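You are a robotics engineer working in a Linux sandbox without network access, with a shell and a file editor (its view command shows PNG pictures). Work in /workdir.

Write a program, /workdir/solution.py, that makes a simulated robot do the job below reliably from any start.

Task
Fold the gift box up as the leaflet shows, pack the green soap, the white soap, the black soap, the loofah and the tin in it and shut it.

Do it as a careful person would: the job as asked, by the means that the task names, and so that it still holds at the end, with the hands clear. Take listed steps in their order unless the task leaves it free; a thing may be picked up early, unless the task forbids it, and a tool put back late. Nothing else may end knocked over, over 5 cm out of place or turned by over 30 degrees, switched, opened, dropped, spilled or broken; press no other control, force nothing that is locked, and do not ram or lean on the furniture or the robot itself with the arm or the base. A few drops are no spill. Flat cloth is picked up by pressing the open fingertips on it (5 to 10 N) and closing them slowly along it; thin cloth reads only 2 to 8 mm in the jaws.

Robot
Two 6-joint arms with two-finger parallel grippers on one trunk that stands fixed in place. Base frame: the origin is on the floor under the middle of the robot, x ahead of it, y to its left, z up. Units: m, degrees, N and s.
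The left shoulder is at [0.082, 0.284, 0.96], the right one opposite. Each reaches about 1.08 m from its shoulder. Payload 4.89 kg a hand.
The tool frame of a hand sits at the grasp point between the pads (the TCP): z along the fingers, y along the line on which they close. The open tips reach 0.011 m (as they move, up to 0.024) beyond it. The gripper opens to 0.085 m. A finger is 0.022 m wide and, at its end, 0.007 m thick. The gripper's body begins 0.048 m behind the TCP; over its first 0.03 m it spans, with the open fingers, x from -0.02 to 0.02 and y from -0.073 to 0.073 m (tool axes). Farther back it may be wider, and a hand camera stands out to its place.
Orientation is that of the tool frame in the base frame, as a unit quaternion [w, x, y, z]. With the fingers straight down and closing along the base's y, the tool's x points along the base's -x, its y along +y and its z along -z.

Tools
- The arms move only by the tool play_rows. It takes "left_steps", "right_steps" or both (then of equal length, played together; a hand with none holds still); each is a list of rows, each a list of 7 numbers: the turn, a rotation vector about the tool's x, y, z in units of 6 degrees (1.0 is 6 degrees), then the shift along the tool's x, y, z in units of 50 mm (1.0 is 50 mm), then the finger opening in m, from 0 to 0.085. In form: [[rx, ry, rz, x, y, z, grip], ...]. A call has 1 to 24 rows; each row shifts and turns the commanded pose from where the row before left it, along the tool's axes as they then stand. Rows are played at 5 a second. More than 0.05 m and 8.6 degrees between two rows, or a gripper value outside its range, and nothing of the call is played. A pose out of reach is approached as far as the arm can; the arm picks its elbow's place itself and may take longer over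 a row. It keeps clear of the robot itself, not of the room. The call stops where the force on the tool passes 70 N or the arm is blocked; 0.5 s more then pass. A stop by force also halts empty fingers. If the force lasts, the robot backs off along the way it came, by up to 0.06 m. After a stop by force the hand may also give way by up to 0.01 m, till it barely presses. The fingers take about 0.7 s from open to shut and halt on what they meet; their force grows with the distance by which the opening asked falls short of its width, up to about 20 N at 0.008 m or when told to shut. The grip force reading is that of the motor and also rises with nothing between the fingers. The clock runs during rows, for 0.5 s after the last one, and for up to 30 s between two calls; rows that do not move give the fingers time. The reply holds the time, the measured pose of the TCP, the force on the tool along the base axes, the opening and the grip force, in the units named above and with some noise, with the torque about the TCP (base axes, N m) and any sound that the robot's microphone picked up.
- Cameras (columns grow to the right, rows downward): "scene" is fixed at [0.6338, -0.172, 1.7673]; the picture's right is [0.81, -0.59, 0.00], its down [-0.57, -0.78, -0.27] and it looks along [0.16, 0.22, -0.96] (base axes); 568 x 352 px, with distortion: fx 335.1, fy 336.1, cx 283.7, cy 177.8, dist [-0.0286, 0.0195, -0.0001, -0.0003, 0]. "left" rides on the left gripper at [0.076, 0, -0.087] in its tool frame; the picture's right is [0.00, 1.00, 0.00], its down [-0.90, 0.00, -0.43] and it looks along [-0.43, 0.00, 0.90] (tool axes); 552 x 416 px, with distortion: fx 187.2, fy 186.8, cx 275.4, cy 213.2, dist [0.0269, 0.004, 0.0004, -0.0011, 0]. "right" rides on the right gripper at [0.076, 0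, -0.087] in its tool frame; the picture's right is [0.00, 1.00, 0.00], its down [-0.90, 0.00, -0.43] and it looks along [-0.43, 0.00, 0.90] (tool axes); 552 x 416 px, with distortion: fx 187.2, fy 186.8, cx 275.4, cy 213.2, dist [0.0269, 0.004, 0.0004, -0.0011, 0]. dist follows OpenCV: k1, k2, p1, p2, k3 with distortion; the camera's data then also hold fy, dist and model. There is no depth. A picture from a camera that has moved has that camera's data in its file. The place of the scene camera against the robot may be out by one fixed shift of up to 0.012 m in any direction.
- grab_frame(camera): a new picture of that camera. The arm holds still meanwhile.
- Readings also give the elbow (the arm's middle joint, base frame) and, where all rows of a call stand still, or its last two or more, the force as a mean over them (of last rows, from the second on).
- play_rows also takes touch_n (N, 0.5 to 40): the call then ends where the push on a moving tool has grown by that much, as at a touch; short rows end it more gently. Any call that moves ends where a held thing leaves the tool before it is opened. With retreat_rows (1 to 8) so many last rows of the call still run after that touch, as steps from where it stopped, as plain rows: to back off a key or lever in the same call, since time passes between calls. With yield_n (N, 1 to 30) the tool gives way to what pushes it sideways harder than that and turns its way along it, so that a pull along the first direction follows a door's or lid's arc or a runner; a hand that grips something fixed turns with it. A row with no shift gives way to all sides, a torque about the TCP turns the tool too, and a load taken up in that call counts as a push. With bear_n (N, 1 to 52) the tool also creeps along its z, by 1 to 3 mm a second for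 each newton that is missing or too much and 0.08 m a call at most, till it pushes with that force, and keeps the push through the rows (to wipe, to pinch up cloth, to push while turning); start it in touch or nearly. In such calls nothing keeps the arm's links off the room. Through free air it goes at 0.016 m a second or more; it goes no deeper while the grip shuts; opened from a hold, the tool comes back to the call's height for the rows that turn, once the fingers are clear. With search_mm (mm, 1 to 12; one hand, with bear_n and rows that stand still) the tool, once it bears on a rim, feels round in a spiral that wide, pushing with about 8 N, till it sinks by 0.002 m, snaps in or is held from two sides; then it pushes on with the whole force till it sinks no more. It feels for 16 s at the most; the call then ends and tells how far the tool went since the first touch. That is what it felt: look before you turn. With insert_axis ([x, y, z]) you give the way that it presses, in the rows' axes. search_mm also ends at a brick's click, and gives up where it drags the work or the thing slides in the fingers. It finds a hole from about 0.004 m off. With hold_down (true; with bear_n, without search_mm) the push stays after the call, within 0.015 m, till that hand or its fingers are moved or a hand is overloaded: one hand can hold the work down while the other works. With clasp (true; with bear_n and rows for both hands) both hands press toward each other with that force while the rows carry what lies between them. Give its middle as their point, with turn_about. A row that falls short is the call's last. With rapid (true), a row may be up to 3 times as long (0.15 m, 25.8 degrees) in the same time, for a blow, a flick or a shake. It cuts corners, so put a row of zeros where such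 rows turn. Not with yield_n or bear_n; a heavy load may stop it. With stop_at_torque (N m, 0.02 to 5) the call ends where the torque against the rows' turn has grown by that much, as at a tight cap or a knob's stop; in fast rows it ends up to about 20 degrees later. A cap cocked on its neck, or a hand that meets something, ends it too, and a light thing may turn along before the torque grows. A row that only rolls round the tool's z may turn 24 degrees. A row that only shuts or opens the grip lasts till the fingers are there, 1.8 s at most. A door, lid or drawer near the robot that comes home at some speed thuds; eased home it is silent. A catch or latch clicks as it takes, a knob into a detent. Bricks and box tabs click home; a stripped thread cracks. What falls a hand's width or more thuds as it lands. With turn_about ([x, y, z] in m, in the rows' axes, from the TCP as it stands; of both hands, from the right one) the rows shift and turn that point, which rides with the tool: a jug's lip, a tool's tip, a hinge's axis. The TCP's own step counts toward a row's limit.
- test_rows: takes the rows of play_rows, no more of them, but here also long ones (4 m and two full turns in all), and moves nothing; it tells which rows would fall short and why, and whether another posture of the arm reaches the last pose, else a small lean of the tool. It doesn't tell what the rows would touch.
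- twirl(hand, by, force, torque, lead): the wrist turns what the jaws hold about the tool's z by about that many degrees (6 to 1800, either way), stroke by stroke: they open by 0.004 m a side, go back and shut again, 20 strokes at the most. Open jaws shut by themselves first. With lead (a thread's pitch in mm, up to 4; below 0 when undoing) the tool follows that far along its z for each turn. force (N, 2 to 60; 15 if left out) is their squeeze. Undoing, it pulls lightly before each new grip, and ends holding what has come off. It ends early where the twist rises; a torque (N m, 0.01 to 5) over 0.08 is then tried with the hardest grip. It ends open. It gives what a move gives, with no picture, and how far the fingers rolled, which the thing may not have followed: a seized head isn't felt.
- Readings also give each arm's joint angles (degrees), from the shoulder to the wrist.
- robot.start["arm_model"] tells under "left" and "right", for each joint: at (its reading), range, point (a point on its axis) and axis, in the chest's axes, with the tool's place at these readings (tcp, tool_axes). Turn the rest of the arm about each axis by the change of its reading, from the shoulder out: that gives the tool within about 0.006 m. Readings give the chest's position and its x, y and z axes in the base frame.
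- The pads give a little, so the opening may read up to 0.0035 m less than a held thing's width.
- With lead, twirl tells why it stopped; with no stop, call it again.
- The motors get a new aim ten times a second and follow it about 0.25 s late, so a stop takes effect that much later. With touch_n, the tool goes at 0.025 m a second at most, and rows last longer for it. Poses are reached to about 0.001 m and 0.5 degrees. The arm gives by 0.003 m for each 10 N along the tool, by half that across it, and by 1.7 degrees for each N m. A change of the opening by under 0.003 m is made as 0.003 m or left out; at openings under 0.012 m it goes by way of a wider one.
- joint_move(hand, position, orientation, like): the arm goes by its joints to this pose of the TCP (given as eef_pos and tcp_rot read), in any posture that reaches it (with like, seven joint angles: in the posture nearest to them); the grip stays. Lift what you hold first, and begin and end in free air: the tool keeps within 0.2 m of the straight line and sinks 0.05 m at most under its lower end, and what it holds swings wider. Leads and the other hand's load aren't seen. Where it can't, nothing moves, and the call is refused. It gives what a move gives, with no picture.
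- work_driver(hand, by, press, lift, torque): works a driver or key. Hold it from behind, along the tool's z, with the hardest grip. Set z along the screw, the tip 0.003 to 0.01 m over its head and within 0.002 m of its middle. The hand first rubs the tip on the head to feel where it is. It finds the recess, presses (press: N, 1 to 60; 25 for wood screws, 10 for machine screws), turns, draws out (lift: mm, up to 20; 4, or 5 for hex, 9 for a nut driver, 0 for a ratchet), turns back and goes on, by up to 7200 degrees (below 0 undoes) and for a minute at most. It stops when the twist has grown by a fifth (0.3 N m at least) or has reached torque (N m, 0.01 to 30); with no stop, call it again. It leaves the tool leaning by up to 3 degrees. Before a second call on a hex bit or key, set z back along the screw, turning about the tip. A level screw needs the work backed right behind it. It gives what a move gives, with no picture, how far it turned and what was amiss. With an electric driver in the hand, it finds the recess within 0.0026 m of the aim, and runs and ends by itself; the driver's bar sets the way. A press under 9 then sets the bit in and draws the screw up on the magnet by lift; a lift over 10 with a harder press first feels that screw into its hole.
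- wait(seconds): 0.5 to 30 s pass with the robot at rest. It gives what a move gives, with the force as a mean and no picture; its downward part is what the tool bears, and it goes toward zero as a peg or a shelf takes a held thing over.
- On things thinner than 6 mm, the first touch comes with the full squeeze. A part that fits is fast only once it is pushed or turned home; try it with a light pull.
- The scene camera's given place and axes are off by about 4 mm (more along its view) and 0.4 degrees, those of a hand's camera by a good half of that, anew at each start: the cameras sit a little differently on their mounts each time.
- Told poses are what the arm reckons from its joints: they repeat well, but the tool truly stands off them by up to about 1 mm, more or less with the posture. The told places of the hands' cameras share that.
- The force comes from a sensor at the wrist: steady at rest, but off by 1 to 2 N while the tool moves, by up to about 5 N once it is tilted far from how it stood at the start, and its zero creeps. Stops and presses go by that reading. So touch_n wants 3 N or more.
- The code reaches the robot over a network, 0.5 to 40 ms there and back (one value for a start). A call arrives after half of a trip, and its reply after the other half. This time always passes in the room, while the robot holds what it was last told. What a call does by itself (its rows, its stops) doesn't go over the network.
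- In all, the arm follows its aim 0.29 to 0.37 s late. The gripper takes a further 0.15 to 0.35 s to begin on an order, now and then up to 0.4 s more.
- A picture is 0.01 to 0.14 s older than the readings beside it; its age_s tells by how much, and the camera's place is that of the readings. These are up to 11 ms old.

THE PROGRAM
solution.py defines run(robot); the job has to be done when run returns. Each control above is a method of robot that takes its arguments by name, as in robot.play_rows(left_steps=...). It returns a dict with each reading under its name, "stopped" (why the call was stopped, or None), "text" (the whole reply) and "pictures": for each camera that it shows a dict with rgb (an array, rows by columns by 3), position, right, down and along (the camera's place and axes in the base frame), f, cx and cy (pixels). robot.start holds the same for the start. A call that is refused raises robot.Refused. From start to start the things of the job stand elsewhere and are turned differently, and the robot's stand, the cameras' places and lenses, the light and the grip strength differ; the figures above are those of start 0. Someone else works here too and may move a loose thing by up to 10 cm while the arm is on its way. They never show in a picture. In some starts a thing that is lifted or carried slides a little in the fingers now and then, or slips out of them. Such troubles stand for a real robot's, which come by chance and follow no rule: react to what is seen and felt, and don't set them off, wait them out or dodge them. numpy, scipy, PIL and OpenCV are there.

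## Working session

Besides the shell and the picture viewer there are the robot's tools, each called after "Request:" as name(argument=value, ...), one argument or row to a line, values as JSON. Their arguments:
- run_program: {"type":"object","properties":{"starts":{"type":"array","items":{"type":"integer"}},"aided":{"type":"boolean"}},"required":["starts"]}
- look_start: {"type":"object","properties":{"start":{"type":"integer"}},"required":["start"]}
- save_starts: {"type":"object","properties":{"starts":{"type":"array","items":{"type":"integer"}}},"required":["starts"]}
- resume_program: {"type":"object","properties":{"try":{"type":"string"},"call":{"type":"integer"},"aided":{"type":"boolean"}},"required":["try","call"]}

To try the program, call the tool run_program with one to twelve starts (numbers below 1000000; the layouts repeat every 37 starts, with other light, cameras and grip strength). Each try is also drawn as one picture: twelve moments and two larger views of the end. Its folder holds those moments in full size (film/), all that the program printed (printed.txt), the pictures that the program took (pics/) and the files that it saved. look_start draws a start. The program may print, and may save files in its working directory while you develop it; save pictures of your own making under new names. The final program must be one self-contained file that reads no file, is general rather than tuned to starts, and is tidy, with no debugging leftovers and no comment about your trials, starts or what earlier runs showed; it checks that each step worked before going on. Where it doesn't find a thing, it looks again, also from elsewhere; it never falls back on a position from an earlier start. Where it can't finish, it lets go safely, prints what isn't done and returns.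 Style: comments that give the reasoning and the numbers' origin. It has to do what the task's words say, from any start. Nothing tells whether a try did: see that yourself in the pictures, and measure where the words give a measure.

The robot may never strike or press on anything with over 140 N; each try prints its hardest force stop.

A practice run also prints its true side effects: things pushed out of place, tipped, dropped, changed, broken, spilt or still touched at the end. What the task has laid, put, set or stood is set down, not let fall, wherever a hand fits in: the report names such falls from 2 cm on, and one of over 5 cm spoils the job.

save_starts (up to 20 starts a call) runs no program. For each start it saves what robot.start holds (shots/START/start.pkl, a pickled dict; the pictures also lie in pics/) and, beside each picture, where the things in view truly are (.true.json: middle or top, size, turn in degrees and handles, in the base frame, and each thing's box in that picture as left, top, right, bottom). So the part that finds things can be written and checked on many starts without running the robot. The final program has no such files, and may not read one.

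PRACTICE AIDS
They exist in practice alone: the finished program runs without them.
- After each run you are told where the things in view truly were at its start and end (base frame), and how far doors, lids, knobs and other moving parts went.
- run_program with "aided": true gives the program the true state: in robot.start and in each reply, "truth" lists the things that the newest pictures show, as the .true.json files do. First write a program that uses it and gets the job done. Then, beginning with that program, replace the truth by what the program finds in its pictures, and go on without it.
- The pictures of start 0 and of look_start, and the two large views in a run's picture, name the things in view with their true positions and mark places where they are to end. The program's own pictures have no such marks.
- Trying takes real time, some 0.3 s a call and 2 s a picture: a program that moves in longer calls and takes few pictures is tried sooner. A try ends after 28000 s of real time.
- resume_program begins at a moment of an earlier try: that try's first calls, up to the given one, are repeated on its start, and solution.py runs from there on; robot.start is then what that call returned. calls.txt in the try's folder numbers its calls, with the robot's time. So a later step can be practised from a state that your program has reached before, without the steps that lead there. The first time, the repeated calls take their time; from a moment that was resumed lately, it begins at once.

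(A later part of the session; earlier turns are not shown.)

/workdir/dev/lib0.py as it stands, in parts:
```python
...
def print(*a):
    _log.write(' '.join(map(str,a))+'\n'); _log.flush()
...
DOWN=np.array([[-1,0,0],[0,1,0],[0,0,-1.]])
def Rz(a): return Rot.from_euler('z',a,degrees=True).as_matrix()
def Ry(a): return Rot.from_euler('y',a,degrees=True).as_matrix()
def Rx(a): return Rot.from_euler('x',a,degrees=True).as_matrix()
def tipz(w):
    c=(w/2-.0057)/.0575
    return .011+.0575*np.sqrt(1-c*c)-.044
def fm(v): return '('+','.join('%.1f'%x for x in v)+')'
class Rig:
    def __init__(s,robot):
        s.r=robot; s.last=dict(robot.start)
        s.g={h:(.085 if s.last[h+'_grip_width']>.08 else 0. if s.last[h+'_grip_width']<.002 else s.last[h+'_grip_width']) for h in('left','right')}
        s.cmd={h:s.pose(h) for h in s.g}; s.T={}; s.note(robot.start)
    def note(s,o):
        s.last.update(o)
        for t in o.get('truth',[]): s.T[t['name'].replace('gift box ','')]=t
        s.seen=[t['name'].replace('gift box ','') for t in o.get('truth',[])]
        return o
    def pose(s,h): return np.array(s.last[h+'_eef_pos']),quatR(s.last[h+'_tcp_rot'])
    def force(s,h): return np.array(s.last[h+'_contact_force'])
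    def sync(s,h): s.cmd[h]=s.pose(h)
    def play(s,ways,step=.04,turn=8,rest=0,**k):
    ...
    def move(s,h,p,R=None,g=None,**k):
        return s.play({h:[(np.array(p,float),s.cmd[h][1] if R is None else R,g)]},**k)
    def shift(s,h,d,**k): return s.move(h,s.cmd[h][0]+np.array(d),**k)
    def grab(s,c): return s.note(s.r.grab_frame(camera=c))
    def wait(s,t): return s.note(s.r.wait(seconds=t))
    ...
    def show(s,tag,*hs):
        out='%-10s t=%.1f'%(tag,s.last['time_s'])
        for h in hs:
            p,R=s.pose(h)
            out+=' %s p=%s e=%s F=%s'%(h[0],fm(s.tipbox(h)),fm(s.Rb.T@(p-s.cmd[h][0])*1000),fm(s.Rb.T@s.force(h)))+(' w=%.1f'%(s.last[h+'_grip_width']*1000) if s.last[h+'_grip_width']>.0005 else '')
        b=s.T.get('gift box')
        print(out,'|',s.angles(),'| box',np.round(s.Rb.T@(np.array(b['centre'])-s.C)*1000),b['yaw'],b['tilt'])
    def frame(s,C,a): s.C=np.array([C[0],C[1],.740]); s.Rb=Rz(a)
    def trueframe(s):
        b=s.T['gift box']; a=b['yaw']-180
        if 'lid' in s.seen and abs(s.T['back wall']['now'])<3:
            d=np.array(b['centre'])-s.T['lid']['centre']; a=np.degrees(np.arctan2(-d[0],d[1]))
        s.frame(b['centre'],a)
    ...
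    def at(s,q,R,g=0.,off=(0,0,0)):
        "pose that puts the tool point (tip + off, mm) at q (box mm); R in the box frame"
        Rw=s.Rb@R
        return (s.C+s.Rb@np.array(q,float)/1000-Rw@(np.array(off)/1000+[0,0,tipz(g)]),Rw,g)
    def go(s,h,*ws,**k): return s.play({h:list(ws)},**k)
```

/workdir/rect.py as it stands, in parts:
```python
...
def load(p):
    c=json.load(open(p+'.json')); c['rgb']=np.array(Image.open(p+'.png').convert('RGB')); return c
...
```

View /workdir/pics/a.png

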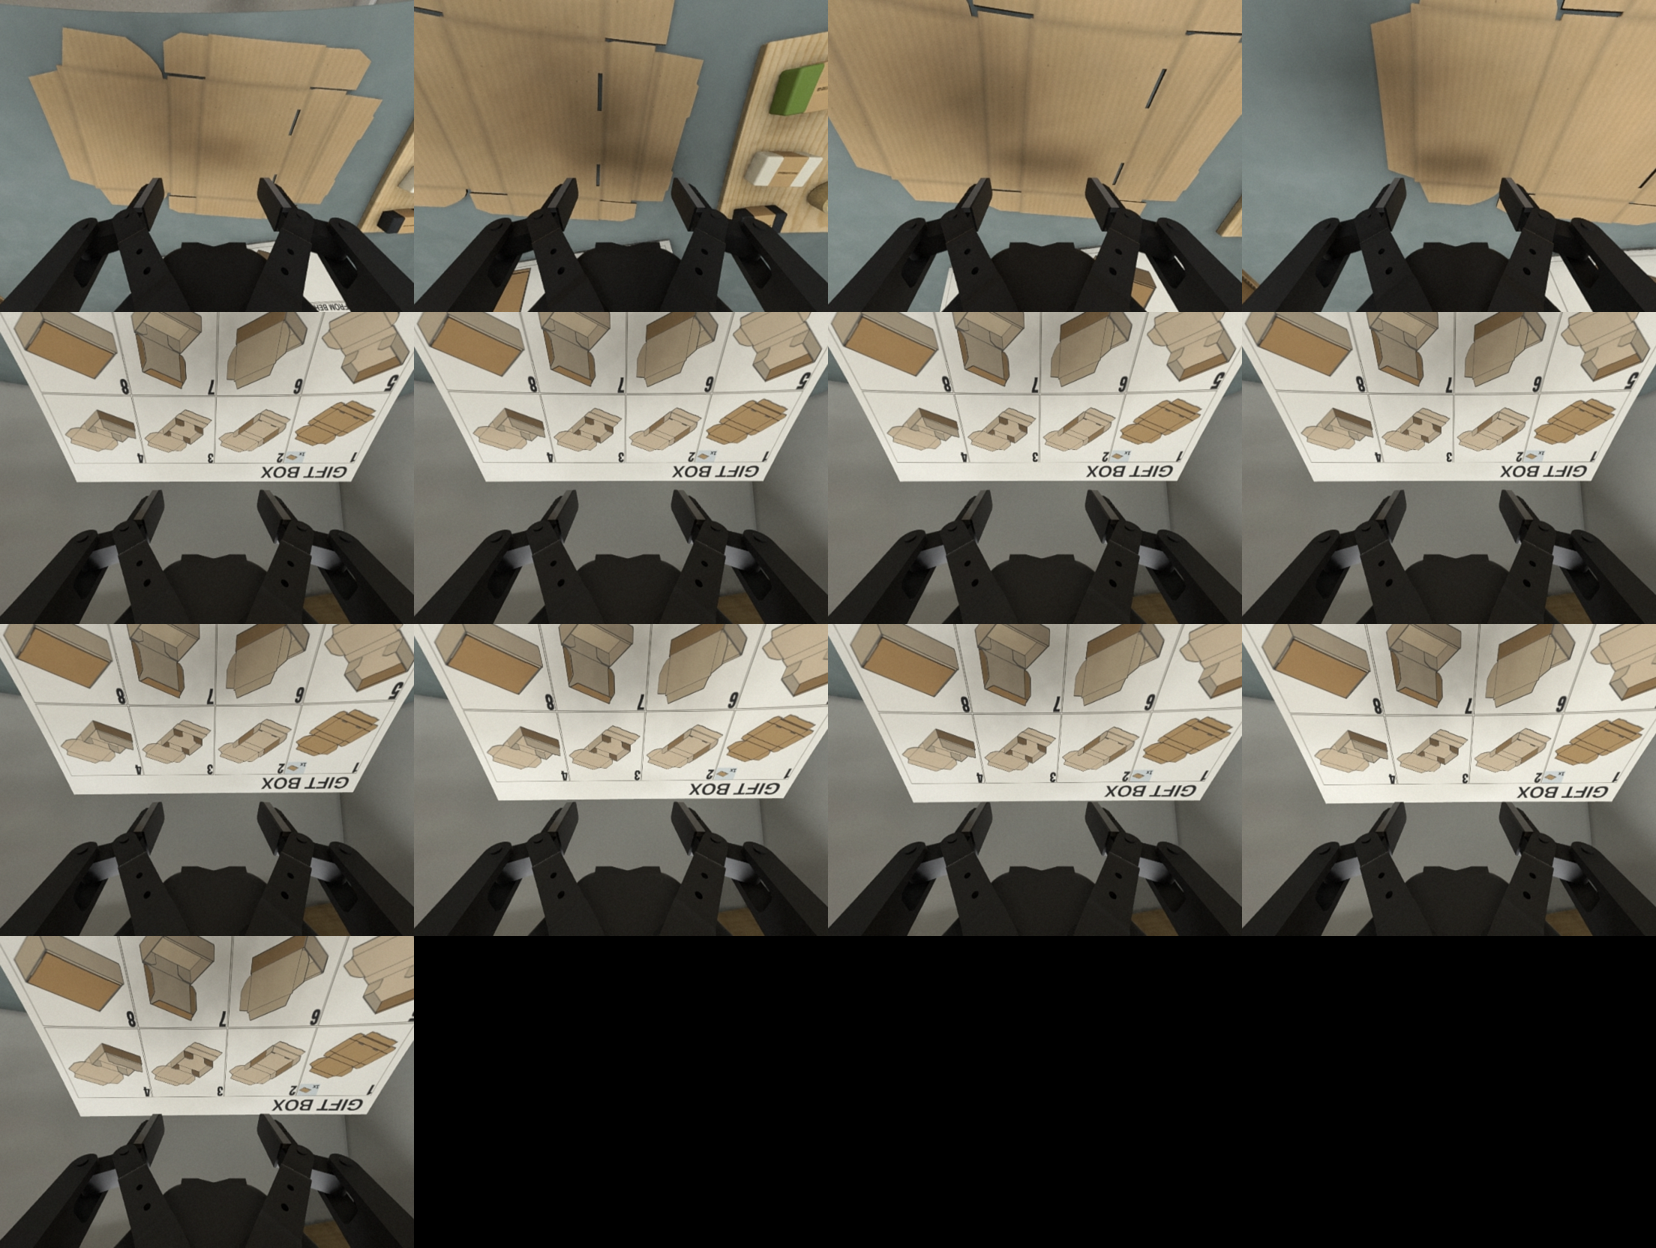

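```bash
cd /workdir && cat >> dev/lib0.py <<'EOF'
def tool(yaw=0,lu=0,lv=0): return Rx(-lv)@Ry(lu)@Rz(yaw)@DOWN
def cs(a): return np.cos(np.radians(a)),np.sin(np.radians(a))
PIV={'right side':(-96.6,0),'left side':(96.6,0),'front wall':(0,71.6),'back wall':(0,-71.6)}
def fitframe(b):
    "box frame from the true pivots"
    A=[(0,0)];B=[b.T['gift box']['centre'][:2]]
    for n,q in PIV.items():
        if n in b.seen: A.append(q);B.append(b.T[n]['pivot'][:2])
    if 'back wall' in b.seen and abs(b.T['back wall']['now'])<3:
        for n,q in (('lid',(0,-116.6)),('lid flap',(0,-249.6))):
            if n in b.seen: A.append(q);B.append(b.T[n]['pivot'][:2])
    A=np.array(A)/1000;B=np.array(B)
    a0=A-A.mean(0);b0=B-B.mean(0)
    a=np.arctan2((a0[:,0]*b0[:,1]-a0[:,1]*b0[:,0]).sum(),(a0*b0).sum())
    if len(A)<3: a=np.radians(b.T['gift box']['yaw']-180)
    R=Rz(np.degrees(a))[:2,:2]; C=B.mean(0)-R@A.mean(0)
    b.frame(C,np.degrees(a)); print('frame',C,round(np.degrees(a),2),'n',len(A),'res',np.abs(A@R.T+C-B).max().round(4))
def calls(b): return b.n
EOF
python3 - <<'EOF'
import re
s=open('/workdir/dev/lib0.py').read()
s=s.replace("s.cmd={h:s.pose(h) for h in s.g}; s.T={}; s.note(robot.start)","s.cmd={h:s.pose(h) for h in s.g}; s.T={}; s.n=-1; s.note(robot.start)")
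s=s.replace("        s.last.update(o)\n","        s.last.update(o); s.n+=1\n")
s=s.replace("out='%-10s t=%.1f'%(tag,s.last['time_s'])","out='%-8s #%d t=%.0f'%(tag,s.n,s.last['time_s'])")
open('/workdir/dev/lib0.py','w').write(s)
EOF
cat > dev/st.py <<'EOF'
def pin(b,h,q,R,push=18):
    b.go(h,b.at([*q,70],R),b.at([*q,16],R),rest=1)
    b.go(h,b.at([*q,-5],R),touch_n=3,step=.004)
    b.shift(h,-b.cmd[h][1][:,2]*[1,1,0]*push*.0005+[0,0,-push/1000],step=.006); b.show('pin',h)
def unpin(b,h,up=.06):
    p=b.pose(h)[0]
    b.move(h,p+[0,0,.003],step=.01); b.shift(h,[0,0,up])
def drag(b,C,a):
    QL,QR=(-30,90),(-30,-170); RL,RR=tool(0,-15,10),tool(0,-15,-10)
    W=lambda z:{'left':[b.at([*QL,z],RL)],'right':[b.at([*QR,z],RR)]}
    b.play(W(150)); b.play(W(20),rest=3); b.sync('left'); b.sync('right'); b.play(W(-3),step=.008,rest=1); b.show('press','left','right')
    C0=b.C[:2].copy(); a0=np.degrees(np.arctan2(b.Rb[1,0],b.Rb[0,0])); ws={'left':[],'right':[]}
    for t in np.linspace(0,1,11)[1:]:
        b.frame(C0+t*(np.array(C)-C0),a0+t*(a-a0))
        for h,w in W(-3).items(): ws[h]+=w
    b.play(ws); b.show('dragged','left','right')
    b.play(W(10),step=.01); b.play(W(120)); b.grab('scene'); b.grab('right'); b.grab('left'); fitframe(b)
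def side(b,s,v=-30,top=142):
    R=tool(90,5*s,0); g=.06; off=(0,-30*s,0)
    P=lambda r,z:b.at([s*(96.6+r),v,z],R,g,off)
    b.go('right',P(55,90),P(55,20),rest=1); b.grab('right')
    name='right side' if s<0 else 'left side'
    z0=-6 if s<0 else 0
    for k in range(1 if s<0 else 2):
        b.go('right',P(50,8),P(50,z0-2),step=.008); b.show('dn','right')
        b.go('right',P(45-6,z0-1.5),step=.003); b.show('in','right')
        if s>0 and k==0:
            b.go('right',*[P(45*cs(a)[0]-6,z0+45*cs(a)[1]) for a in (8,16,24)]); b.show('up','right')
            b.go('right',P(55,20)); b.show('rel','right')
    b.go('right',*[P(45*cs(a)[0]-5,z0+45*cs(a)[1]) for a in (8,16,24,32,40)]); b.show('up','right')
    b.go('right',P(45*cs(50)[0]-3,28),P(45*cs(60)[0]-2,30),P(12,32),P(0,34)); b.show('up','right')
    Q=lambda a,r=37:P(r*cs(a)[0]+1.5*cs(a)[1],1.5+r*cs(a)[1]-1.5*cs(a)[0])
    b.go('right',*[Q(a) for a in (105,120,130,top)]); b.show('over','right')
    return P,Q
EOF
cat > dev/e2.py <<'EOF'
def run(robot):
    b=Rig(robot); b.grab('scene'); b.trueframe()
    drag(b,(.745,-.06),0)
    pin(b,'left',(0,48),tool(0,-15,25))
    P,Q=side(b,-1)
    def rel(): b.go('right',Q(120),Q(100),P(10,38),P(22,40)); b.show('rel','right')
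    rel()
    b.go('right',P(0,34),*[Q(a) for a in (105,120,130,142)]); b.show('over','right')
    b.wait(20); b.show('dwell','right'); rel()
    b.go('right',P(0,34),*[Q(a) for a in (105,120,130,142,150,158)]); b.show('over','right'); rel()
    b.go('right',P(22,90))
    P,Q=side(b,1)
    rel(); b.go('right',P(22,90)); unpin(b,'left'); b.grab('scene'); b.show('end')
EOF
cat dev/lib0.py dev/st.py dev/e2.py > solution.py; python3 -c "
import json
c=json.load(open('start0/pics/000_scene.json'));print(c)"
```

```text
{'position': [0.6338, -0.172, 1.7673], 'right': [0.8097, -0.5869, 0.0], 'down': [-0.5653, -0.7799, -0.2688], 'along': [0.1577, 0.2176, -0.9632], 'f': 335.1, 'cx': 283.7, 'cy': 177.8, 'fy': 336.1, 'dist': [-0.0286, 0.0195, -0.0001, -0.0003, 0], 'model': 'radial', 'age_s': 0.031}
```

Request:
run_program(
  starts=[0],
  aided=true,
)

```text
start 0: the program ran to its end; ended at 77 s after 43 calls; force stops 0; side effects: none; picture: runs/013_start0/film.png
truly, at the start (base frame, m): gift box middle [0.791, -0.045, 0.741], turned 175.0 degrees; green soap middle [0.744, 0.23, 0.758], turned -80.0 degrees; gift box inside top [0.791, -0.047, 0.743], turned 175.0 degrees; white soap middle [0.831, 0.239, 0.758], turned -91.0 degrees; black soap middle [0.919, 0.248, 0.758], turned -79.0 degrees; loofah middle [0.873, 0.326, 0.758], turned -84.0 degrees; tin middle [0.773, 0.317, 0.758], turned -84.0 degrees; gift box right back ear middle [0.664, -0.127, 0.741], turned to 0.0 degrees (shut 90.0, open 0.0); gift box right lid wing middle [0.665, -0.22, 0.741], turned to 0.0 degrees (shut 90.0, open 0.0); gift box right side middle [0.672, -0.034, 0.741], turned to 0.0 degrees (shut 90.0, open 0.0); goods board middle [0.827, 0.277, 0.744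], turned -84.0 degrees; gift box back wall middle [0.782, -0.139, 0.741], turned to -0.0 degrees (shut 90.0, open 0.0); gift box right front ear middle [0.682, 0.062, 0.741], turned to -0.0 degrees (shut 90.0, open 0.0); gift box lid middle [0.774, -0.228, 0.741], turned to 0.0 degrees (shut 90.0, open 0.0); gift box lid flap middle [0.766, -0.312, 0.741], turned to 0.0 degrees (shut 90.0, open 0.0)
truly, at the end (base frame, m): gift box middle [0.746, -0.055, 0.742], turned 178.0 degrees; green soap middle [0.744, 0.23, 0.758], turned -80.0 degrees; gift box inside top [0.746, -0.057, 0.743], turned 178.0 degrees; white soap middle [0.831, 0.239, 0.758], turned -91.0 degrees; black soap middle [0.919, 0.248, 0.758], turned -79.0 degrees; loofah middle [0.873, 0.326, 0.758], turned -84.0 degrees; tin middle [0.773, 0.317, 0.758], turned -84.0 degrees; gift box front wall middle [0.749, 0.039, 0.742], turned to 0.3 degrees (shut 90.0, open 0.0); gift box left side middle [0.865, -0.059, 0.742], turned to 0.8 degrees (shut 90.0, open 0.0); gift box wall top middle [0.75, 0.065, 0.742], turned to 0.1 degrees (shut 90.0, open 0.0); gift box left back ear middle [0.862, -0.153, 0.742], turned to 0.0 degrees (shut 90.0, open 0.0); gift box inner wall middle [0.751, 0.09, 0.742], turned to -0.0 degrees (shut 90.0, open 0.0); gift box back wall middle [0.743, -0.15, 0.742], turned to -0.0 degrees (shut 90.0, open 0.0); gift box right front ear middle [0.631, 0.045, 0.744], turned to 0.0 degrees (shut 90.0, open 0.0); gift box left front ear middle [0.868, 0.037, 0.742], turned to 0.3 degrees (shut 90.0, open 0.0); gift box right side middle [0.627, -0.051, 0.744], turned to 5.9 degrees (shut 90.0, open 0.0)
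truly, parts that move: gift box right back ear turns from 90 (shut) to 0 (open) degrees: 0 at the start, 0 to 0 on the way, 0 at the end; gift box right lid wing turns from 90 (shut) to 0 (open) degrees: 0 at the start, 0 to 0.1 on the way, 0.1 at the end; gift box right side turns from 90 (shut) to 0 (open) degrees: 0 at the start, 0 to 12.6 on the way, 5.9 at the end; gift box back wall turns from 90 (shut) to 0 (open) degrees: -0 at the start, -0.3 to -0 on the way, -0 at the end; gift box right front ear turns from 90 (shut) to 0 (open) degrees: -0 at the start, -0 to -0 on the way, 0 at the end; gift box lid turns from 90 (shut) to 0 (open) degrees: 0 at the start, 0 to 0 on the way, -0 at the end; gift box lid flap turns from 90 (shut) to 0 (open) degrees: 0 at the start, 0 to 0 on the way, 0 at the end; gift box front wall turns from 90 (shut) to 0 (open) degrees: -0 at the start, -0 to 0.3 on the way, 0.3 at the end
```

```bash
cd /workdir && ./L
```

```text
/workdir/runs/013_start0
press    #4 t=6 l p=(-30.0,90.4,5.0) e=(-0.1,0.6,8.0) F=(-3.0,3.9,15.2) r p=(-29.5,-169.5,5.2) e=(0.4,0.5,8.2) F=(-3.7,-1.0,18.4) |  | box [0. 0. 2.] 175.0 0
dragged  #5 t=9 l p=(-27.0,90.5,4.8) e=(2.8,0.6,7.7) F=(5.1,3.4,14.1) r p=(-27.2,-169.1,5.2) e=(2.5,0.9,8.1) F=(2.4,3.6,17.4) |  | box [8. 1. 2.] 179.0 0
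frame [ 0.7506 -0.0594] -1.28 n 5 res 0.0004
   !! stopped in row 5 (left hand): touch
pin      #13 t=16 l p=(0.4,48.0,5.0) e=(2.2,-3.1,16.2) F=(0.0,-6.0,32.3) |  | box [0. 0. 1.] 179.0 0
dn       #16 t=21 r p=(-115.6,-30.4,-1.2) e=(0.8,-0.4,3.7) F=(-0.2,-0.7,7.5) w=61.6 |  | box [0. 0. 1.] 179.0 0
in       #17 t=23 r p=(-109.2,-30.2,-3.0) e=(-3.3,-0.1,0.8) F=(-11.6,-1.7,6.2) w=64.2 |  | box [0. 0. 1.] 179.0 0
   !! stopped in row 4 (right hand): the held thing left the tool; the commanded pose is now the measured one
up       #18 t=25 r p=(-106.8,-31.2,10.1) e=(0.0,0.0,0.0) F=(-3.0,-1.4,-1.8) w=59.3 | RS=13 | box [3. 2. 2.] -180.0 0
up       #19 t=26 r p=(-65.3,-29.8,37.3) e=(1.5,0.2,0.9) F=(-0.6,-0.2,0.5) w=58.9 | RS=6 | box [4. 1. 2.] -179.0 0
over     #20 t=28 r p=(-37.7,-29.1,29.8) e=(0.8,0.9,2.0) F=(-0.6,-0.4,0.0) w=58.9 | RS=6 | box [4. 1. 2.] -179.0 0
rel      #21 t=29 r p=(-88.0,-29.7,43.9) e=(0.8,0.3,1.5) F=(-1.1,-0.1,0.2) w=58.9 | RS=6 | box [4. 1. 2.] -179.0 0
over     #22 t=31 r p=(-37.5,-29.3,29.3) e=(1.1,0.7,1.5) F=(-0.5,0.2,0.3) w=58.9 | RS=6 | box [4. 1. 2.] -179.0 0
dwell    #23 t=51 r p=(-37.6,-29.3,29.3) e=(1.0,0.7,1.5) F=(-0.9,0.1,0.2) w=58.9 | RS=6 | box [4. 1. 2.] -179.0 0
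rel      #24 t=53 r p=(-87.9,-29.6,43.9) e=(0.8,0.4,1.5) F=(-0.8,0.1,-0.2) w=58.9 | RS=6 | box [4. 1. 2.] -179.0 0
over     #25 t=55 r p=(-32.7,-29.5,20.2) e=(0.2,0.5,1.1) F=(-1.2,0.3,-0.1) w=58.9 | RS=6 | box [4. 1. 2.] -179.0 0
rel      #26 t=56 r p=(-87.9,-29.1,44.0) e=(0.8,0.9,1.6) F=(-0.2,0.2,-0.1) w=58.9 | RS=6 | box [4. 1. 1.] -179.0 0
dn       #30 t=61 r p=(117.5,-29.7,2.7) e=(0.8,0.2,2.3) F=(-0.5,0.1,1.8) w=58.9 | RS=6 | box [4. 1. 1.] -179.0 0
in       #31 t=63 r p=(108.0,-31.2,3.1) e=(2.2,-1.2,1.9) F=(4.5,-1.2,0.5) w=60.0 | RS=6 | box [-4.  4.  2.] 179.0 0
up       #32 t=64 r p=(102.1,-29.0,22.7) e=(0.2,1.0,2.0) F=(0.4,0.5,-0.3) w=58.9 | LS=1 RS=6 | box [-4.  4.  1.] 178.0 0
rel      #33 t=65 r p=(121.5,-29.6,24.4) e=(-0.2,0.3,2.0) F=(-0.4,0.1,-0.1) w=58.9 | LS=1 RS=6 | box [-4.  4.  1.] 178.0 0
dn       #34 t=66 r p=(116.8,-29.3,2.5) e=(0.1,0.6,2.1) F=(-0.5,-0.0,2.2) w=58.9 | LS=1 RS=6 | box [-4.  4.  1.] 178.0 0
in       #35 t=68 r p=(106.9,-30.0,2.7) e=(1.1,0.0,1.6) F=(2.9,-0.9,0.3) w=59.7 | LS=1 RS=6 | box [-5.  4.  1.] 178.0 0
up       #36 t=69 r p=(96.0,-29.4,33.4) e=(-0.2,0.6,2.1) F=(0.4,0.6,-0.4) w=58.9 | LS=1 RS=6 | box [-5.  4.  1.] 178.0 0
up       #37 t=71 r p=(66.6,-30.0,38.3) e=(-0.1,0.0,1.9) F=(-0.1,0.5,0.0) w=58.9 | LS=1 RS=6 | box [-5.  4.  1.] 178.0 0
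over     #38 t=72 r p=(38.6,-29.3,29.6) e=(0.1,0.7,1.8) F=(0.4,0.6,0.2) w=58.9 | LS=1 RS=6 | box [-5.  4.  1.] 178.0 0
rel      #39 t=73 r p=(88.4,-30.1,43.9) e=(-0.3,-0.1,1.5) F=(-0.3,0.5,0.9) w=58.9 | LS=1 RS=6 | box [-5.  4.  1.] 178.0 0
end      #43 t=77 | LS=1 RS=6 | box [-5.  4.  2.] 178.0 0
```

```bash
cd /workdir && python3 - <<'EOF'
s=open('/workdir/dev/st.py').read()
i=s.index('def pin'); j=s.index('def unpin')
s=s[:i]+'''def pin(b,h,q,R,force=25):
    b.go(h,b.at([*q,70],R),b.at([*q,16],R),b.at([*q,5],R),rest=1)
    ax=[float(x) for x in b.cmd[h][1].T@[0,0,-1.]]
    b.play({h:[b.cmd[h]+(None,)]},rest=7,bear_n=force,hold_down=True,insert_axis=ax); b.show('pin',h)
'''+s[j:]
open('/workdir/dev/st.py','w').write(s)
EOF
cat > dev/e2.py <<'EOF'
def run(robot):
    b=Rig(robot); fitframe(b)
    pin(b,'left',(0,48),tool(0,-15,25))
    s=1;v=-30
    first=True
    for g,tilt,inter,dn in [(.06,5,3,2),(.06,5,5,2),(.06,5,3,6),(.06,5,5,6),(.085,4,2,4),(.085,4,3.5,4),(.04,8,4,4),(.06,12,4,4),(.06,20,4,4),(.075,3.5,4,4)]:
        R=tool(90,tilt*s,0); off=(0,-g*500*s,0)
        P=lambda r,z:b.at([s*(96.6+r),v,z],R,g,off)
        if first: b.go('right',P(55,90)); first=False
        b.go('right',P(55,20),rest=1); b.grab('right'); b.grab('scene')
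        du=(b.Rb.T@(np.array(b.T['gift box']['centre'])-b.C))[0]*1000
        e=45+du
        print('---',g,tilt,inter,dn,du,b.T['left side']['now'])
        b.go('right',P(e+5,8),P(e+5,-dn),step=.008)
        b.go('right',P(e-inter,-dn),step=.003); b.show('in','right')
        b.go('right',P(e-inter-1,8)); b.show('up','right'); print(b.T['left side']['now'])
        b.wait(1); print(b.T['left side']['now'])
        b.go('right',P(e+5,8),P(e+5,20),P(e-12,20),P(e-12,-2),P(e-12,20),step=.008)
    b.show('end','left')
EOF
cat dev/lib0.py dev/st.py dev/e2.py > solution.py; cat runs/013_start0/calls.txt | head -14
```

```text
1 0.0 s grab_frame
2 2.7 s play_rows
3 4.7 s play_rows
4 6.1 s play_rows
5 8.8 s play_rows
6 9.8 s play_rows
7 11.0 s play_rows
8 11.0 s grab_frame
9 11.1 s grab_frame
10 11.1 s grab_frame
11 12.7 s play_rows
12 14.3 s play_rows
13 15.8 s play_rows
14 19.5 s play_rows
```

Request:
resume_program(
  try="013_start0",
  call=8,
  aided=true,
)

```text
start 0: the program ran to its end; ended at 115 s after 83 calls; force stops 0; side effects: gift box is still touched; picture: runs/014_start0/film.png
truly, at the start (base frame, m): gift box middle [0.791, -0.045, 0.741], turned 175.0 degrees; green soap middle [0.744, 0.23, 0.758], turned -80.0 degrees; gift box inside top [0.791, -0.047, 0.743], turned 175.0 degrees; white soap middle [0.831, 0.239, 0.758], turned -91.0 degrees; black soap middle [0.919, 0.248, 0.758], turned -79.0 degrees; loofah middle [0.873, 0.326, 0.758], turned -84.0 degrees; tin middle [0.773, 0.317, 0.758], turned -84.0 degrees; gift box right back ear middle [0.664, -0.127, 0.741], turned to 0.0 degrees (shut 90.0, open 0.0); gift box right lid wing middle [0.665, -0.22, 0.741], turned to 0.0 degrees (shut 90.0, open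 0.0); gift box right side middle [0.672, -0.034, 0.741], turned to 0.0 degrees (shut 90.0, open 0.0); goods board middle [0.827, 0.277, 0.744], turned -84.0 degrees; gift box back wall middle [0.782, -0.139, 0.741], turned to -0.0 degrees (shut 90.0, open 0.0); gift box right front ear middle [0.682, 0.062, 0.741], turned to -0.0 degrees (shut 90.0, open 0.0); gift box lid middle [0.774, -0.228, 0.741], turned to 0.0 degrees (shut 90.0, open 0.0); gift box lid flap middle [0.766, -0.312, 0.741], turned to 0.0 degrees (shut 90.0, open 0.0)
truly, at the end (base frame, m): gift box middle [0.75, -0.06, 0.741], turned 177.0 degrees; green soap middle [0.744, 0.23, 0.758], turned -80.0 degrees; gift box inside top [0.75, -0.062, 0.743], turned 177.0 degrees; white soap middle [0.831, 0.239, 0.758], turned -91.0 degrees; black soap middle [0.919, 0.248, 0.758], turned -79.0 degrees; loofah middle [0.873, 0.326, 0.758], turned -84.0 degrees; tin middle [0.773, 0.317, 0.758], turned -84.0 degrees; gift box front wall middle [0.755, 0.034, 0.742], turned to 0.0 degrees (shut 90.0, open 0.0); gift box left side middle [0.869, -0.066, 0.741], turned to -0.0 degrees (shut 90.0, open 0.0); gift box wall top middle [0.756, 0.06, 0.742], turned to 0.1 degrees (shut 90.0, open 0.0); gift box left back ear middle [0.865, -0.159, 0.742], turned to 0.0 degrees (shut 90.0, open 0.0); gift box inner wall middle [0.757, 0.085, 0.742], turned to -0.0 degrees (shut 90.0, open 0.0); gift box back wall middle [0.746, -0.154, 0.742], turned to 0.0 degrees (shut 90.0, open 0.0); gift box right front ear middle [0.636, 0.042, 0.742], turned to 0.0 degrees (shut 90.0, open 0.0); gift box right side middle [0.631, -0.055, 0.742], turned to 0.0 degrees (shut 90.0, open 0.0); gift box left front ear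 middle [0.874, 0.031, 0.742], turned to 0.0 degrees (shut 90.0, open 0.0)
truly, parts that move: gift box right back ear turns from 90 (shut) to 0 (open) degrees: 0 at the start, 0 to 0 on the way, 0 at the end; gift box right lid wing turns from 90 (shut) to 0 (open) degrees: 0 at the start, 0 to 0.1 on the way, 0.1 at the end; gift box right side turns from 90 (shut) to 0 (open) degrees: 0 at the start, 0 to 0 on the way, 0 at the end; gift box back wall turns from 90 (shut) to 0 (open) degrees: -0 at the start, -0.1 to -0 on the way, 0 at the end; gift box right front ear turns from 90 (shut) to 0 (open) degrees: -0 at the start, -0 to -0 on the way, 0 at the end; gift box lid turns from 90 (shut) to 0 (open) degrees: 0 at the start, 0 to 0 on the way, 0 at the end; gift box lid flap turns from 90 (shut) to 0 (open) degrees: 0 at the start, 0 to 0 on the way, 0 at the end; gift box front wall turns from 90 (shut) to 0 (open) degrees: -0 at the start, -0 to -0 on the way, 0 at the end
```

```bash
cd /workdir && ./L
```

```text
/workdir/runs/014_start0
frame [ 0.7506 -0.0594] -1.28 n 5 res 0.0004
pin      #2 t=15 l p=(0.4,47.4,5.1) e=(0.0,0.0,0.0) F=(-4.8,2.2,25.4) |  | box [ 0. -1.  1.] 179.0 0
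--- 0.06 5 3 2 0.37264148075923115 0.0
in       #8 t=23 r p=(111.0,-29.9,2.5) e=(1.8,0.1,1.5) F=(4.2,1.6,1.9) w=61.6 |  | box [ 0. -1.  1.] 179.0 0
up       #9 t=24 r p=(109.8,-30.2,10.7) e=(1.6,-0.1,-0.3) F=(6.6,0.4,-1.6) w=61.6 | LS=10 | box [ 0. -1.  1.] 179.0 0
10.1
10.1
--- 0.06 5 5 2 0.37264148075923115 -0.0
in       #16 t=32 r p=(110.5,-30.2,2.7) e=(3.2,-0.2,1.6) F=(7.5,1.9,1.4) w=61.9 |  | box [ 0. -1.  1.] 179.0 0
up       #17 t=33 r p=(108.7,-31.2,11.0) e=(2.4,-1.2,-0.2) F=(8.8,-0.5,-1.6) w=62.3 | LS=11 | box [ 0. -1.  1.] 178.0 0
10.7
10.6
--- 0.06 5 3 6 0.37264148075923115 -0.0
in       #24 t=42 r p=(112.2,-30.2,2.2) e=(2.8,-0.2,5.2) F=(4.2,0.3,5.9) w=61.6 |  | box [ 0. -1.  1.] 178.0 0
up       #25 t=43 r p=(108.5,-30.2,11.6) e=(0.4,-0.2,0.9) F=(-0.3,0.5,0.2) w=60.0 |  | box [ 0. -1.  1.] 178.0 0
0.2
0.2
--- 0.06 5 5 6 0.37264148075923115 -0.0
in       #32 t=51 r p=(110.3,-29.9,2.3) e=(2.9,0.1,5.2) F=(4.2,0.1,7.1) w=61.9 |  | box [ 0. -1.  1.] 178.0 0
up       #33 t=52 r p=(108.8,-30.7,11.2) e=(2.6,-0.7,0.2) F=(5.9,0.4,-2.2) w=61.6 | LS=11 | box [-1. -1.  1.] 178.0 0
10.9
10.9
--- 0.085 4 2 4 -0.6271074175206565 -0.0
in       #40 t=61 r p=(99.3,-30.2,2.3) e=(2.6,-0.2,3.3) F=(2.6,-0.2,4.7) w=85.1 |  | box [ 0. -1.  1.] 178.0 0
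up       #41 t=62 r p=(96.2,-29.8,10.9) e=(0.6,0.1,-0.1) F=(-0.5,0.9,-0.5) w=85.1 |  | box [ 0. -1.  1.] 178.0 0
0.1
0.1
--- 0.085 4 3.5 4 0.37264148075923115 -0.0
in       #48 t=70 r p=(98.4,-30.0,2.2) e=(2.2,-0.0,3.2) F=(2.5,-0.0,4.3) w=85.1 |  | box [ 0. -1.  1.] 178.0 0
up       #49 t=71 r p=(96.2,-30.4,11.6) e=(1.1,-0.5,0.6) F=(-0.6,0.5,-0.5) w=85.1 |  | box [ 0. -1.  1.] 178.0 0
-0.0
-0.0
--- 0.04 8 4 4 0.37264148075923115 -0.0
in       #56 t=80 r p=(121.3,-29.6,3.0) e=(2.8,0.4,4.1) F=(2.8,0.9,4.9) w=40.7 |  | box [ 0. -1.  1.] 178.0 0
up       #57 t=81 r p=(118.9,-30.1,10.9) e=(1.5,-0.1,0.0) F=(5.3,1.3,-1.5) w=41.0 | LS=10 | box [ 0. -1.  1.] 178.0 0
10.1
10.1
--- 0.06 12 4 4 0.37264148075923115 -0.0
in       #64 t=90 r p=(110.1,-30.5,6.0) e=(0.9,-0.6,3.5) F=(5.8,1.7,3.6) w=61.9 |  | box [ 0. -1.  1.] 178.0 0
up       #65 t=90 r p=(108.2,-31.0,15.0) e=(0.1,-1.0,0.4) F=(7.8,0.1,-2.0) w=61.9 | LS=11 | box [-1. -1.  1.] 178.0 0
10.9
10.9
   !! right hand out of reach, approached as far as the arm can: row 1 (row 1: joint 3 at its end (1 is at the shoulder); short by 0.017 m and 5.0 degrees)
--- 0.06 20 4 4 -0.6271074175206565 -0.0
in       #72 t=99 r p=(98.8,-31.0,9.8) e=(-12.4,-1.0,3.8) F=(6.7,0.7,9.8) w=61.9 |  | box [-1. -1.  1.] 177.0 0
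up       #73 t=100 r p=(92.6,-30.8,14.6) e=(-17.1,-0.9,-3.0) F=(0.5,0.4,-0.3) w=60.0 |  | box [-1. -1.  1.] 177.0 0
-0.0
-0.0
--- 0.075 3.5 4 4 -0.6271074175206565 -0.0
in       #80 t=109 r p=(87.6,-30.6,1.3) e=(-13.5,-0.6,1.6) F=(-0.1,-1.2,11.2) w=79.0 |  | box [-1. -1.  1.] 177.0 0
   !! stopped in row 1 (right hand): the held thing left the tool; the commanded pose is now the measured one
up       #81 t=110 r p=(84.1,-31.0,5.2) e=(0.0,0.0,0.0) F=(-0.3,-0.1,0.3) w=74.5 |  | box [-1. -1.  1.] 177.0 0
-0.0
-0.0
end      #83 t=115 l p=(0.9,46.7,5.0) e=(0.4,-0.7,-0.2) F=(-3.5,0.6,24.7) |  | box [-1. -1.  1.] 177.0 0
```

```bash
cd /workdir && python3 - <<'EOF'
s=open('/workdir/dev/st.py').read()
i=s.index('def side')
s=s[:i]+'''def padpose(b,h,off):
    p,R=b.pose(h); return b.Rb.T@(p+R@(np.array(off)/1000+[0,0,tipz(b.g[h])])-b.C)*1000
def side(b,s,v=0,top=142):
    R=tool(90,5*s if s>0 else -14,0); g=.06; off=(0,-30*s,0)
    P=lambda r,z:b.at([s*(96.6+r),v,z],R,g,off)
    if s>0:
        b.go('right',P(52,90),P(52,20),P(52,4),rest=1)
        b.go('right',P(52,-6),touch_n=3,step=.0015); z0=padpose(b,'right',off)[2]; b.show('table','right')
        b.go('right',P(36,z0),touch_n=4,step=.0015); r0=s*padpose(b,'right',off)[0]-96.6; b.show('edge','right'); print(z0,r0)
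        A=lambda a,i=3:P(r0-i-45*(1-cs(a)[0]),z0+45*cs(a)[1])
        b.go('right',A(0),A(0),A(8),A(16),A(24)); b.show('up','right')
        b.go('right',P(r0+6,18),P(r0+6,z0)); b.show('rel','right')
        b.go('right',A(0),A(4),A(12),A(20),A(28),A(36),A(44)); b.show('up','right')
    else:
        b.go('right',P(56,90),P(56,20),P(53,-8),rest=1); b.show('dn','right')
        A=lambda a,i=4:P(45-i-45*(1-cs(a)[0]),-8+45*cs(a)[1])
        b.go('right',A(0,2),A(0,5),A(8,5),A(16,5),A(24,5),A(32,5),A(44,5)); b.show('up','right')
    b.go('right',P(45*cs(55)[0]-4,30),P(45*cs(65)[0]-3,32),P(10,33),P(0,34)); b.show('up','right')
    Q=lambda a,r=37:P(r*cs(a)[0]+1.5*cs(a)[1],1.5+r*cs(a)[1]-1.5*cs(a)[0])
    b.go('right',*[Q(a) for a in (105,120,130,top)]); b.show('over','right')
    return P,Q
'''
open('/workdir/dev/st.py','w').write(s)
EOF
cat > dev/e2.py <<'EOF'
def run(robot):
    b=Rig(robot); fitframe(b)
    pin(b,'left',(-65,15),tool(0,-20,25))
    P,Q=side(b,1,-5)
    def rel(): b.go('right',Q(120),Q(100),P(10,38),P(22,40)); b.show('rel','right')
    rel()
    b.go('right',P(0,34),*[Q(a) for a in (105,120,130,142)]); b.show('over','right')
    b.wait(20); b.show('dwell','right'); rel()
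    b.go('right',P(0,34),*[Q(a) for a in (105,120,130,142,150,158)]); b.show('over','right'); rel()
    b.go('right',P(22,90)); b.go('right',b.at([-100,-120,130],tool(90),.06))
    unpin(b,'left'); b.grab('scene'); fitframe(b)
    pin(b,'left',(45,45),tool(0,-10,30))
    P,Q=side(b,-1,-20)
    rel(); b.go('right',P(22,90)); unpin(b,'left'); b.grab('scene'); b.show('end')
EOF
cat dev/lib0.py dev/st.py dev/e2.py > solution.py
```

```text
(no output)
```

Request:
resume_program(
  try="013_start0",
  call=8,
  aided=true,
)

```text
start 0: the program ran to its end; ended at 80 s after 32 calls; force stops 0; side effects: none; picture: runs/015_start0/film.png
truly, at the start (base frame, m): gift box middle [0.791, -0.045, 0.741], turned 175.0 degrees; green soap middle [0.744, 0.23, 0.758], turned -80.0 degrees; gift box inside top [0.791, -0.047, 0.743], turned 175.0 degrees; white soap middle [0.831, 0.239, 0.758], turned -91.0 degrees; black soap middle [0.919, 0.248, 0.758], turned -79.0 degrees; loofah middle [0.873, 0.326, 0.758], turned -84.0 degrees; tin middle [0.773, 0.317, 0.758], turned -84.0 degrees; gift box right back ear middle [0.664, -0.127, 0.741], turned to 0.0 degrees (shut 90.0, open 0.0); gift box right lid wing middle [0.665, -0.22, 0.741], turned to 0.0 degrees (shut 90.0, open 0.0); gift box right side middle [0.672, -0.034, 0.741], turned to 0.0 degrees (shut 90.0, open 0.0); goods board middle [0.827, 0.277, 0.744], turned -84.0 degrees; gift box back wall middle [0.782, -0.139, 0.741], turned to -0.0 degrees (shut 90.0, open 0.0); gift box right front ear middle [0.682, 0.062, 0.741], turned to -0.0 degrees (shut 90.0, open 0.0); gift box lid middle [0.774, -0.228, 0.741], turned to 0.0 degrees (shut 90.0, open 0.0); gift box lid flap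 middle [0.766, -0.312, 0.741], turned to 0.0 degrees (shut 90.0, open 0.0)
truly, at the end (base frame, m): gift box middle [0.753, -0.06, 0.742], turned 179.0 degrees; green soap middle [0.744, 0.23, 0.758], turned -80.0 degrees; gift box inside top [0.753, -0.062, 0.743], turned 179.0 degrees; white soap middle [0.831, 0.239, 0.758], turned -91.0 degrees; black soap middle [0.919, 0.248, 0.758], turned -79.0 degrees; loofah middle [0.873, 0.326, 0.758], turned -84.0 degrees; tin middle [0.773, 0.317, 0.758], turned -84.0 degrees; gift box front wall middle [0.754, 0.034, 0.742], turned to 0.0 degrees (shut 90.0, open 0.0); gift box right side middle [0.647, -0.059, 0.762], turned to 67.4 degrees (shut 90.0, open 0.0); gift box wall top middle [0.754, 0.06, 0.742], turned to 0.1 degrees (shut 90.0, open 0.0); gift box left front ear middle [0.873, 0.035, 0.742], turned to 0.0 degrees (shut 90.0, open 0.0); gift box right back ear middle [0.646, -0.152, 0.762], turned to -0.9 degrees (shut 90.0, open 0.0); gift box left side middle [0.872, -0.062, 0.742], turned to 2.4 degrees (shut 90.0, open 0.0); gift box inner wall middle [0.755, 0.085, 0.742], turned to -0.0 degrees (shut 90.0, open 0.0); gift box right front ear middle [0.649, 0.038, 0.762], turned to -0.9 degrees (shut 90.0, open 0.0); gift box back wall middle [0.751, -0.154, 0.742], turned to -0.0 degrees (shut 90.0, open 0.0)
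truly, parts that move: gift box right back ear turns from 90 (shut) to 0 (open) degrees: 0 at the start, -0.9 to 0 on the way, -0.9 at the end; gift box right lid wing turns from 90 (shut) to 0 (open) degrees: 0 at the start, 0 to 0.1 on the way, 0.1 at the end; gift box right side turns from 90 (shut) to 0 (open) degrees: 0 at the start, 0 to 134.7 on the way, 67.4 at the end; gift box back wall turns from 90 (shut) to 0 (open) degrees: -0 at the start, -0 to 0.1 on the way, -0 at the end; gift box right front ear turns from 90 (shut) to 0 (open) degrees: -0 at the start, -0.9 to -0 on the way, -0.9 at the end; gift box lid turns from 90 (shut) to 0 (open) degrees: 0 at the start, -0.1 to 0 on the way, -0 at the end; gift box lid flap turns from 90 (shut) to 0 (open) degrees: 0 at the start, 0 to 0 on the way, 0 at the end; gift box front wall turns from 90 (shut) to 0 (open) degrees: 0 at the start, 0 to 0 on the way, 0 at the end
```

```bash
cd /workdir && ./L
```

```text
/workdir/runs/015_start0
frame [ 0.7506 -0.0594] -1.28 n 5 res 0.0004
pin      #2 t=15 l p=(-64.3,14.6,5.9) e=(0.0,0.0,0.0) F=(-6.5,2.3,25.6) |  | box [0. 0. 1.] 179.0 0
   !! stopped in row 6 (right hand): touch
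table    #4 t=21 r p=(118.9,-4.2,2.9) e=(0.0,0.0,0.0) F=(-1.0,1.4,1.5) w=60.0 |  | box [ 0. -1.  1.] 179.0 0
   !! stopped in row 7 (right hand): touch
edge     #5 t=23 r p=(111.6,-5.2,2.7) e=(0.0,0.0,0.0) F=(0.8,1.5,0.7) w=60.4 |  | box [ 0. -1.  1.] 179.0 0
0.2726133574477707 44.87412597549539
up       #6 t=24 r p=(104.3,-4.7,21.2) e=(-0.4,0.4,-0.0) F=(-0.1,0.3,-0.6) w=60.0 | LS=2 | box [ 0. -1.  1.] 179.0 0
rel      #7 t=26 r p=(117.0,-4.9,3.1) e=(-0.6,0.1,0.2) F=(-0.3,0.4,0.6) w=60.0 | LS=2 | box [ 0. -1.  1.] 179.0 0
up       #8 t=28 r p=(95.7,-5.0,34.1) e=(-0.2,0.1,-0.1) F=(0.3,0.5,-0.4) w=60.0 | LS=2 | box [ 0. -1.  1.] 179.0 0
up       #9 t=30 r p=(67.1,-5.2,36.5) e=(0.4,-0.2,-0.2) F=(-0.3,0.4,0.5) w=60.0 | LS=2 | box [ 0. -1.  1.] 179.0 0
over     #10 t=31 r p=(38.8,-5.0,28.0) e=(0.3,0.1,-0.1) F=(0.2,1.1,-0.1) w=60.0 | LS=2 | box [ 0. -1.  1.] 179.0 0
rel      #11 t=33 r p=(89.5,-4.6,42.4) e=(0.8,0.4,-0.3) F=(-0.1,0.3,-0.2) w=60.0 | LS=2 | box [ 0. -1.  1.] 179.0 0
over     #12 t=34 r p=(38.8,-5.0,28.1) e=(0.3,0.1,-0.0) F=(0.2,0.6,0.1) w=60.0 | LS=2 | box [ 0. -1.  1.] 179.0 0
dwell    #13 t=55 r p=(39.0,-5.1,28.3) e=(0.5,-0.0,0.2) F=(0.1,0.5,-0.1) w=60.0 | LS=2 | box [ 1. -1.  1.] 179.0 0
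rel      #14 t=56 r p=(89.5,-4.8,42.7) e=(0.8,0.2,0.0) F=(-0.1,0.8,-0.1) w=60.0 | LS=2 | box [ 1. -1.  1.] 179.0 0
over     #15 t=58 r p=(34.3,-4.5,19.3) e=(1.3,0.6,-0.1) F=(-0.0,0.7,0.1) w=60.0 | LS=2 | box [ 1. -1.  1.] 179.0 0
rel      #16 t=60 r p=(89.5,-5.4,42.6) e=(0.8,-0.4,-0.1) F=(-0.5,0.2,-0.1) w=60.0 | LS=2 | box [ 1. -1.  1.] 179.0 0
frame [ 0.7516 -0.0597] -1.18 n 5 res 0.0004
pin      #23 t=69 l p=(45.2,45.3,4.3) e=(0.0,0.0,0.0) F=(-6.1,5.1,26.3) | LS=2 | box [ 0. -0.  1.] 179.0 0
dn       #24 t=71 r p=(-120.0,-20.3,-0.8) e=(0.5,-0.3,-0.0) F=(-1.4,-0.1,0.2) w=60.0 | LS=2 | box [ 0. -0.  1.] 179.0 0
up       #25 t=73 r p=(-96.8,-21.1,29.8) e=(-1.7,-1.0,-1.1) F=(-6.5,-2.2,-0.9) w=61.6 | LS=2 RS=42 | box [ 1. -0.  1.] 179.0 0
up       #26 t=74 r p=(-67.8,-19.8,41.5) e=(-0.1,0.2,-0.0) F=(-5.5,0.8,0.9) w=61.2 | LS=2 RS=87 | box [ 1. -0.  1.] 179.0 0
over     #27 t=76 r p=(-39.7,-20.3,34.2) e=(-0.2,-0.2,1.2) F=(-4.9,-0.3,3.5) w=61.2 | LS=2 RS=135 | box [ 1. -0.  1.] 179.0 0
rel      #28 t=77 r p=(-89.1,-20.9,47.5) e=(0.4,-0.8,0.3) F=(-1.1,-0.3,0.1) w=60.0 | LS=2 RBE=-1 RFE=-1 RS=67 | box [ 1. -0.  1.] 179.0 0
end      #32 t=80 | LS=2 RBE=-1 RFE=-1 RS=67 | box [ 1. -0.  2.] 179.0 0
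```

```bash
cd /workdir && cat > dev/e2.py <<'EOF'
def run(robot):
    b=Rig(robot); fitframe(b)
    pin(b,'left',(-65,15),tool(0,-20,25))
    s=1;v=-5
    R=tool(90,5,0); g=.06; off=(0,-30*s,0)
    P=lambda r,z:b.at([s*(96.6+r),v,z],R,g,off)
    b.go('right',P(52,90),P(52,20),P(52,4),rest=1); b.grab('right')
    for inter in (3,6):
        b.go('right',P(52,-6),touch_n=3,step=.0015); z0=padpose(b,'right',off)[2]
        b.go('right',P(36,z0),touch_n=4,step=.0015); r0=s*padpose(b,'right',off)[0]-96.6; print(z0,r0)
        A=lambda a,i=inter:P(r0-i-45*(1-cs(a)[0]),z0+45*cs(a)[1])
        for a in range(0,40,3):
            b.go('right',A(a)); print(a,fm(padpose(b,'right',off)),fm(b.Rb.T@b.force('right')),'%.1f'%(b.last['right_grip_width']*1000),b.T['left side']['now'])
            if a>6 and b.T['left side']['now']<a/3: break
        b.go('right',P(r0+6,30),P(30,30),P(30,-2),P(30,20),P(52,20),P(52,4))
EOF
cat dev/lib0.py dev/st.py dev/e2.py > solution.py
```

```text
(no output)
```

Request:
resume_program(
  try="013_start0",
  call=8,
  aided=true,
)

```text
start 0: the program ran to its end; ended at 48 s after 29 calls; force stops 0; side effects: gift box is still touched; picture: runs/016_start0/film.png
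truly, at the start (base frame, m): gift box middle [0.791, -0.045, 0.741], turned 175.0 degrees; green soap middle [0.744, 0.23, 0.758], turned -80.0 degrees; gift box inside top [0.791, -0.047, 0.743], turned 175.0 degrees; white soap middle [0.831, 0.239, 0.758], turned -91.0 degrees; black soap middle [0.919, 0.248, 0.758], turned -79.0 degrees; loofah middle [0.873, 0.326, 0.758], turned -84.0 degrees; tin middle [0.773, 0.317, 0.758], turned -84.0 degrees; gift box right back ear middle [0.664, -0.127, 0.741], turned to 0.0 degrees (shut 90.0, open 0.0); gift box right lid wing middle [0.665, -0.22, 0.741], turned to 0.0 degrees (shut 90.0, open 0.0); gift box right side middle [0.672, -0.034, 0.741], turned to 0.0 degrees (shut 90.0, open 0.0); goods board middle [0.827, 0.277, 0.744], turned -84.0 degrees; gift box back wall middle [0.782, -0.139, 0.741], turned to -0.0 degrees (shut 90.0, open 0.0); gift box right front ear middle [0.682, 0.062, 0.741], turned to -0.0 degrees (shut 90.0, open 0.0); gift box lid middle [0.774, -0.228, 0.741], turned to 0.0 degrees (shut 90.0, open 0.0); gift box lid flap middle [0.766, -0.312, 0.741], turned to 0.0 degrees (shut 90.0, open 0.0)
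truly, at the end (base frame, m): gift box middle [0.75, -0.06, 0.741], turned 178.0 degrees; green soap middle [0.744, 0.23, 0.758], turned -80.0 degrees; gift box inside top [0.75, -0.062, 0.743], turned 178.0 degrees; white soap middle [0.831, 0.239, 0.758], turned -91.0 degrees; black soap middle [0.919, 0.248, 0.758], turned -79.0 degrees; loofah middle [0.873, 0.326, 0.758], turned -84.0 degrees; tin middle [0.773, 0.317, 0.758], turned -84.0 degrees; gift box left side middle [0.869, -0.064, 0.745], turned to 8.6 degrees (shut 90.0, open 0.0); gift box right side middle [0.631, -0.057, 0.742], turned to 0.3 degrees (shut 90.0, open 0.0); gift box right front ear middle [0.634, 0.04, 0.742], turned to 0.0 degrees (shut 90.0, open 0.0); gift box left back ear middle [0.866, -0.158, 0.745], turned to 0.0 degrees (shut 90.0, open 0.0); gift box left front ear middle [0.872, 0.032, 0.745], turned to 0.0 degrees (shut 90.0, open 0.0); gift box front wall middle [0.753, 0.034, 0.742], turned to 0.0 degrees (shut 90.0, open 0.0); gift box wall top middle [0.754, 0.06, 0.742], turned to 0.1 degrees (shut 90.0, open 0.0); gift box right back ear middle [0.628, -0.15, 0.742], turned to 0.0 degrees (shut 90.0, open 0.0); gift box back wall middle [0.747, -0.155, 0.742], turned to 0.0 degrees (shut 90.0, open 0.0)
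truly, parts that move: gift box right back ear turns from 90 (shut) to 0 (open) degrees: 0 at the start, 0 to 0 on the way, 0 at the end; gift box right lid wing turns from 90 (shut) to 0 (open) degrees: 0 at the start, 0 to 0.1 on the way, 0.1 at the end; gift box right side turns from 90 (shut) to 0 (open) degrees: 0 at the start, 0 to 0.3 on the way, 0.3 at the end; gift box back wall turns from 90 (shut) to 0 (open) degrees: -0 at the start, -0 to -0 on the way, 0 at the end; gift box right front ear turns from 90 (shut) to 0 (open) degrees: -0 at the start, -0 to -0 on the way, 0 at the end; gift box lid turns from 90 (shut) to 0 (open) degrees: 0 at the start, 0 to 0 on the way, -0 at the end; gift box lid flap turns from 90 (shut) to 0 (open) degrees: 0 at the start, 0 to 0 on the way, 0 at the end; gift box front wall turns from 90 (shut) to 0 (open) degrees: 0 at the start, 0 to 0 on the way, 0 at the end
```

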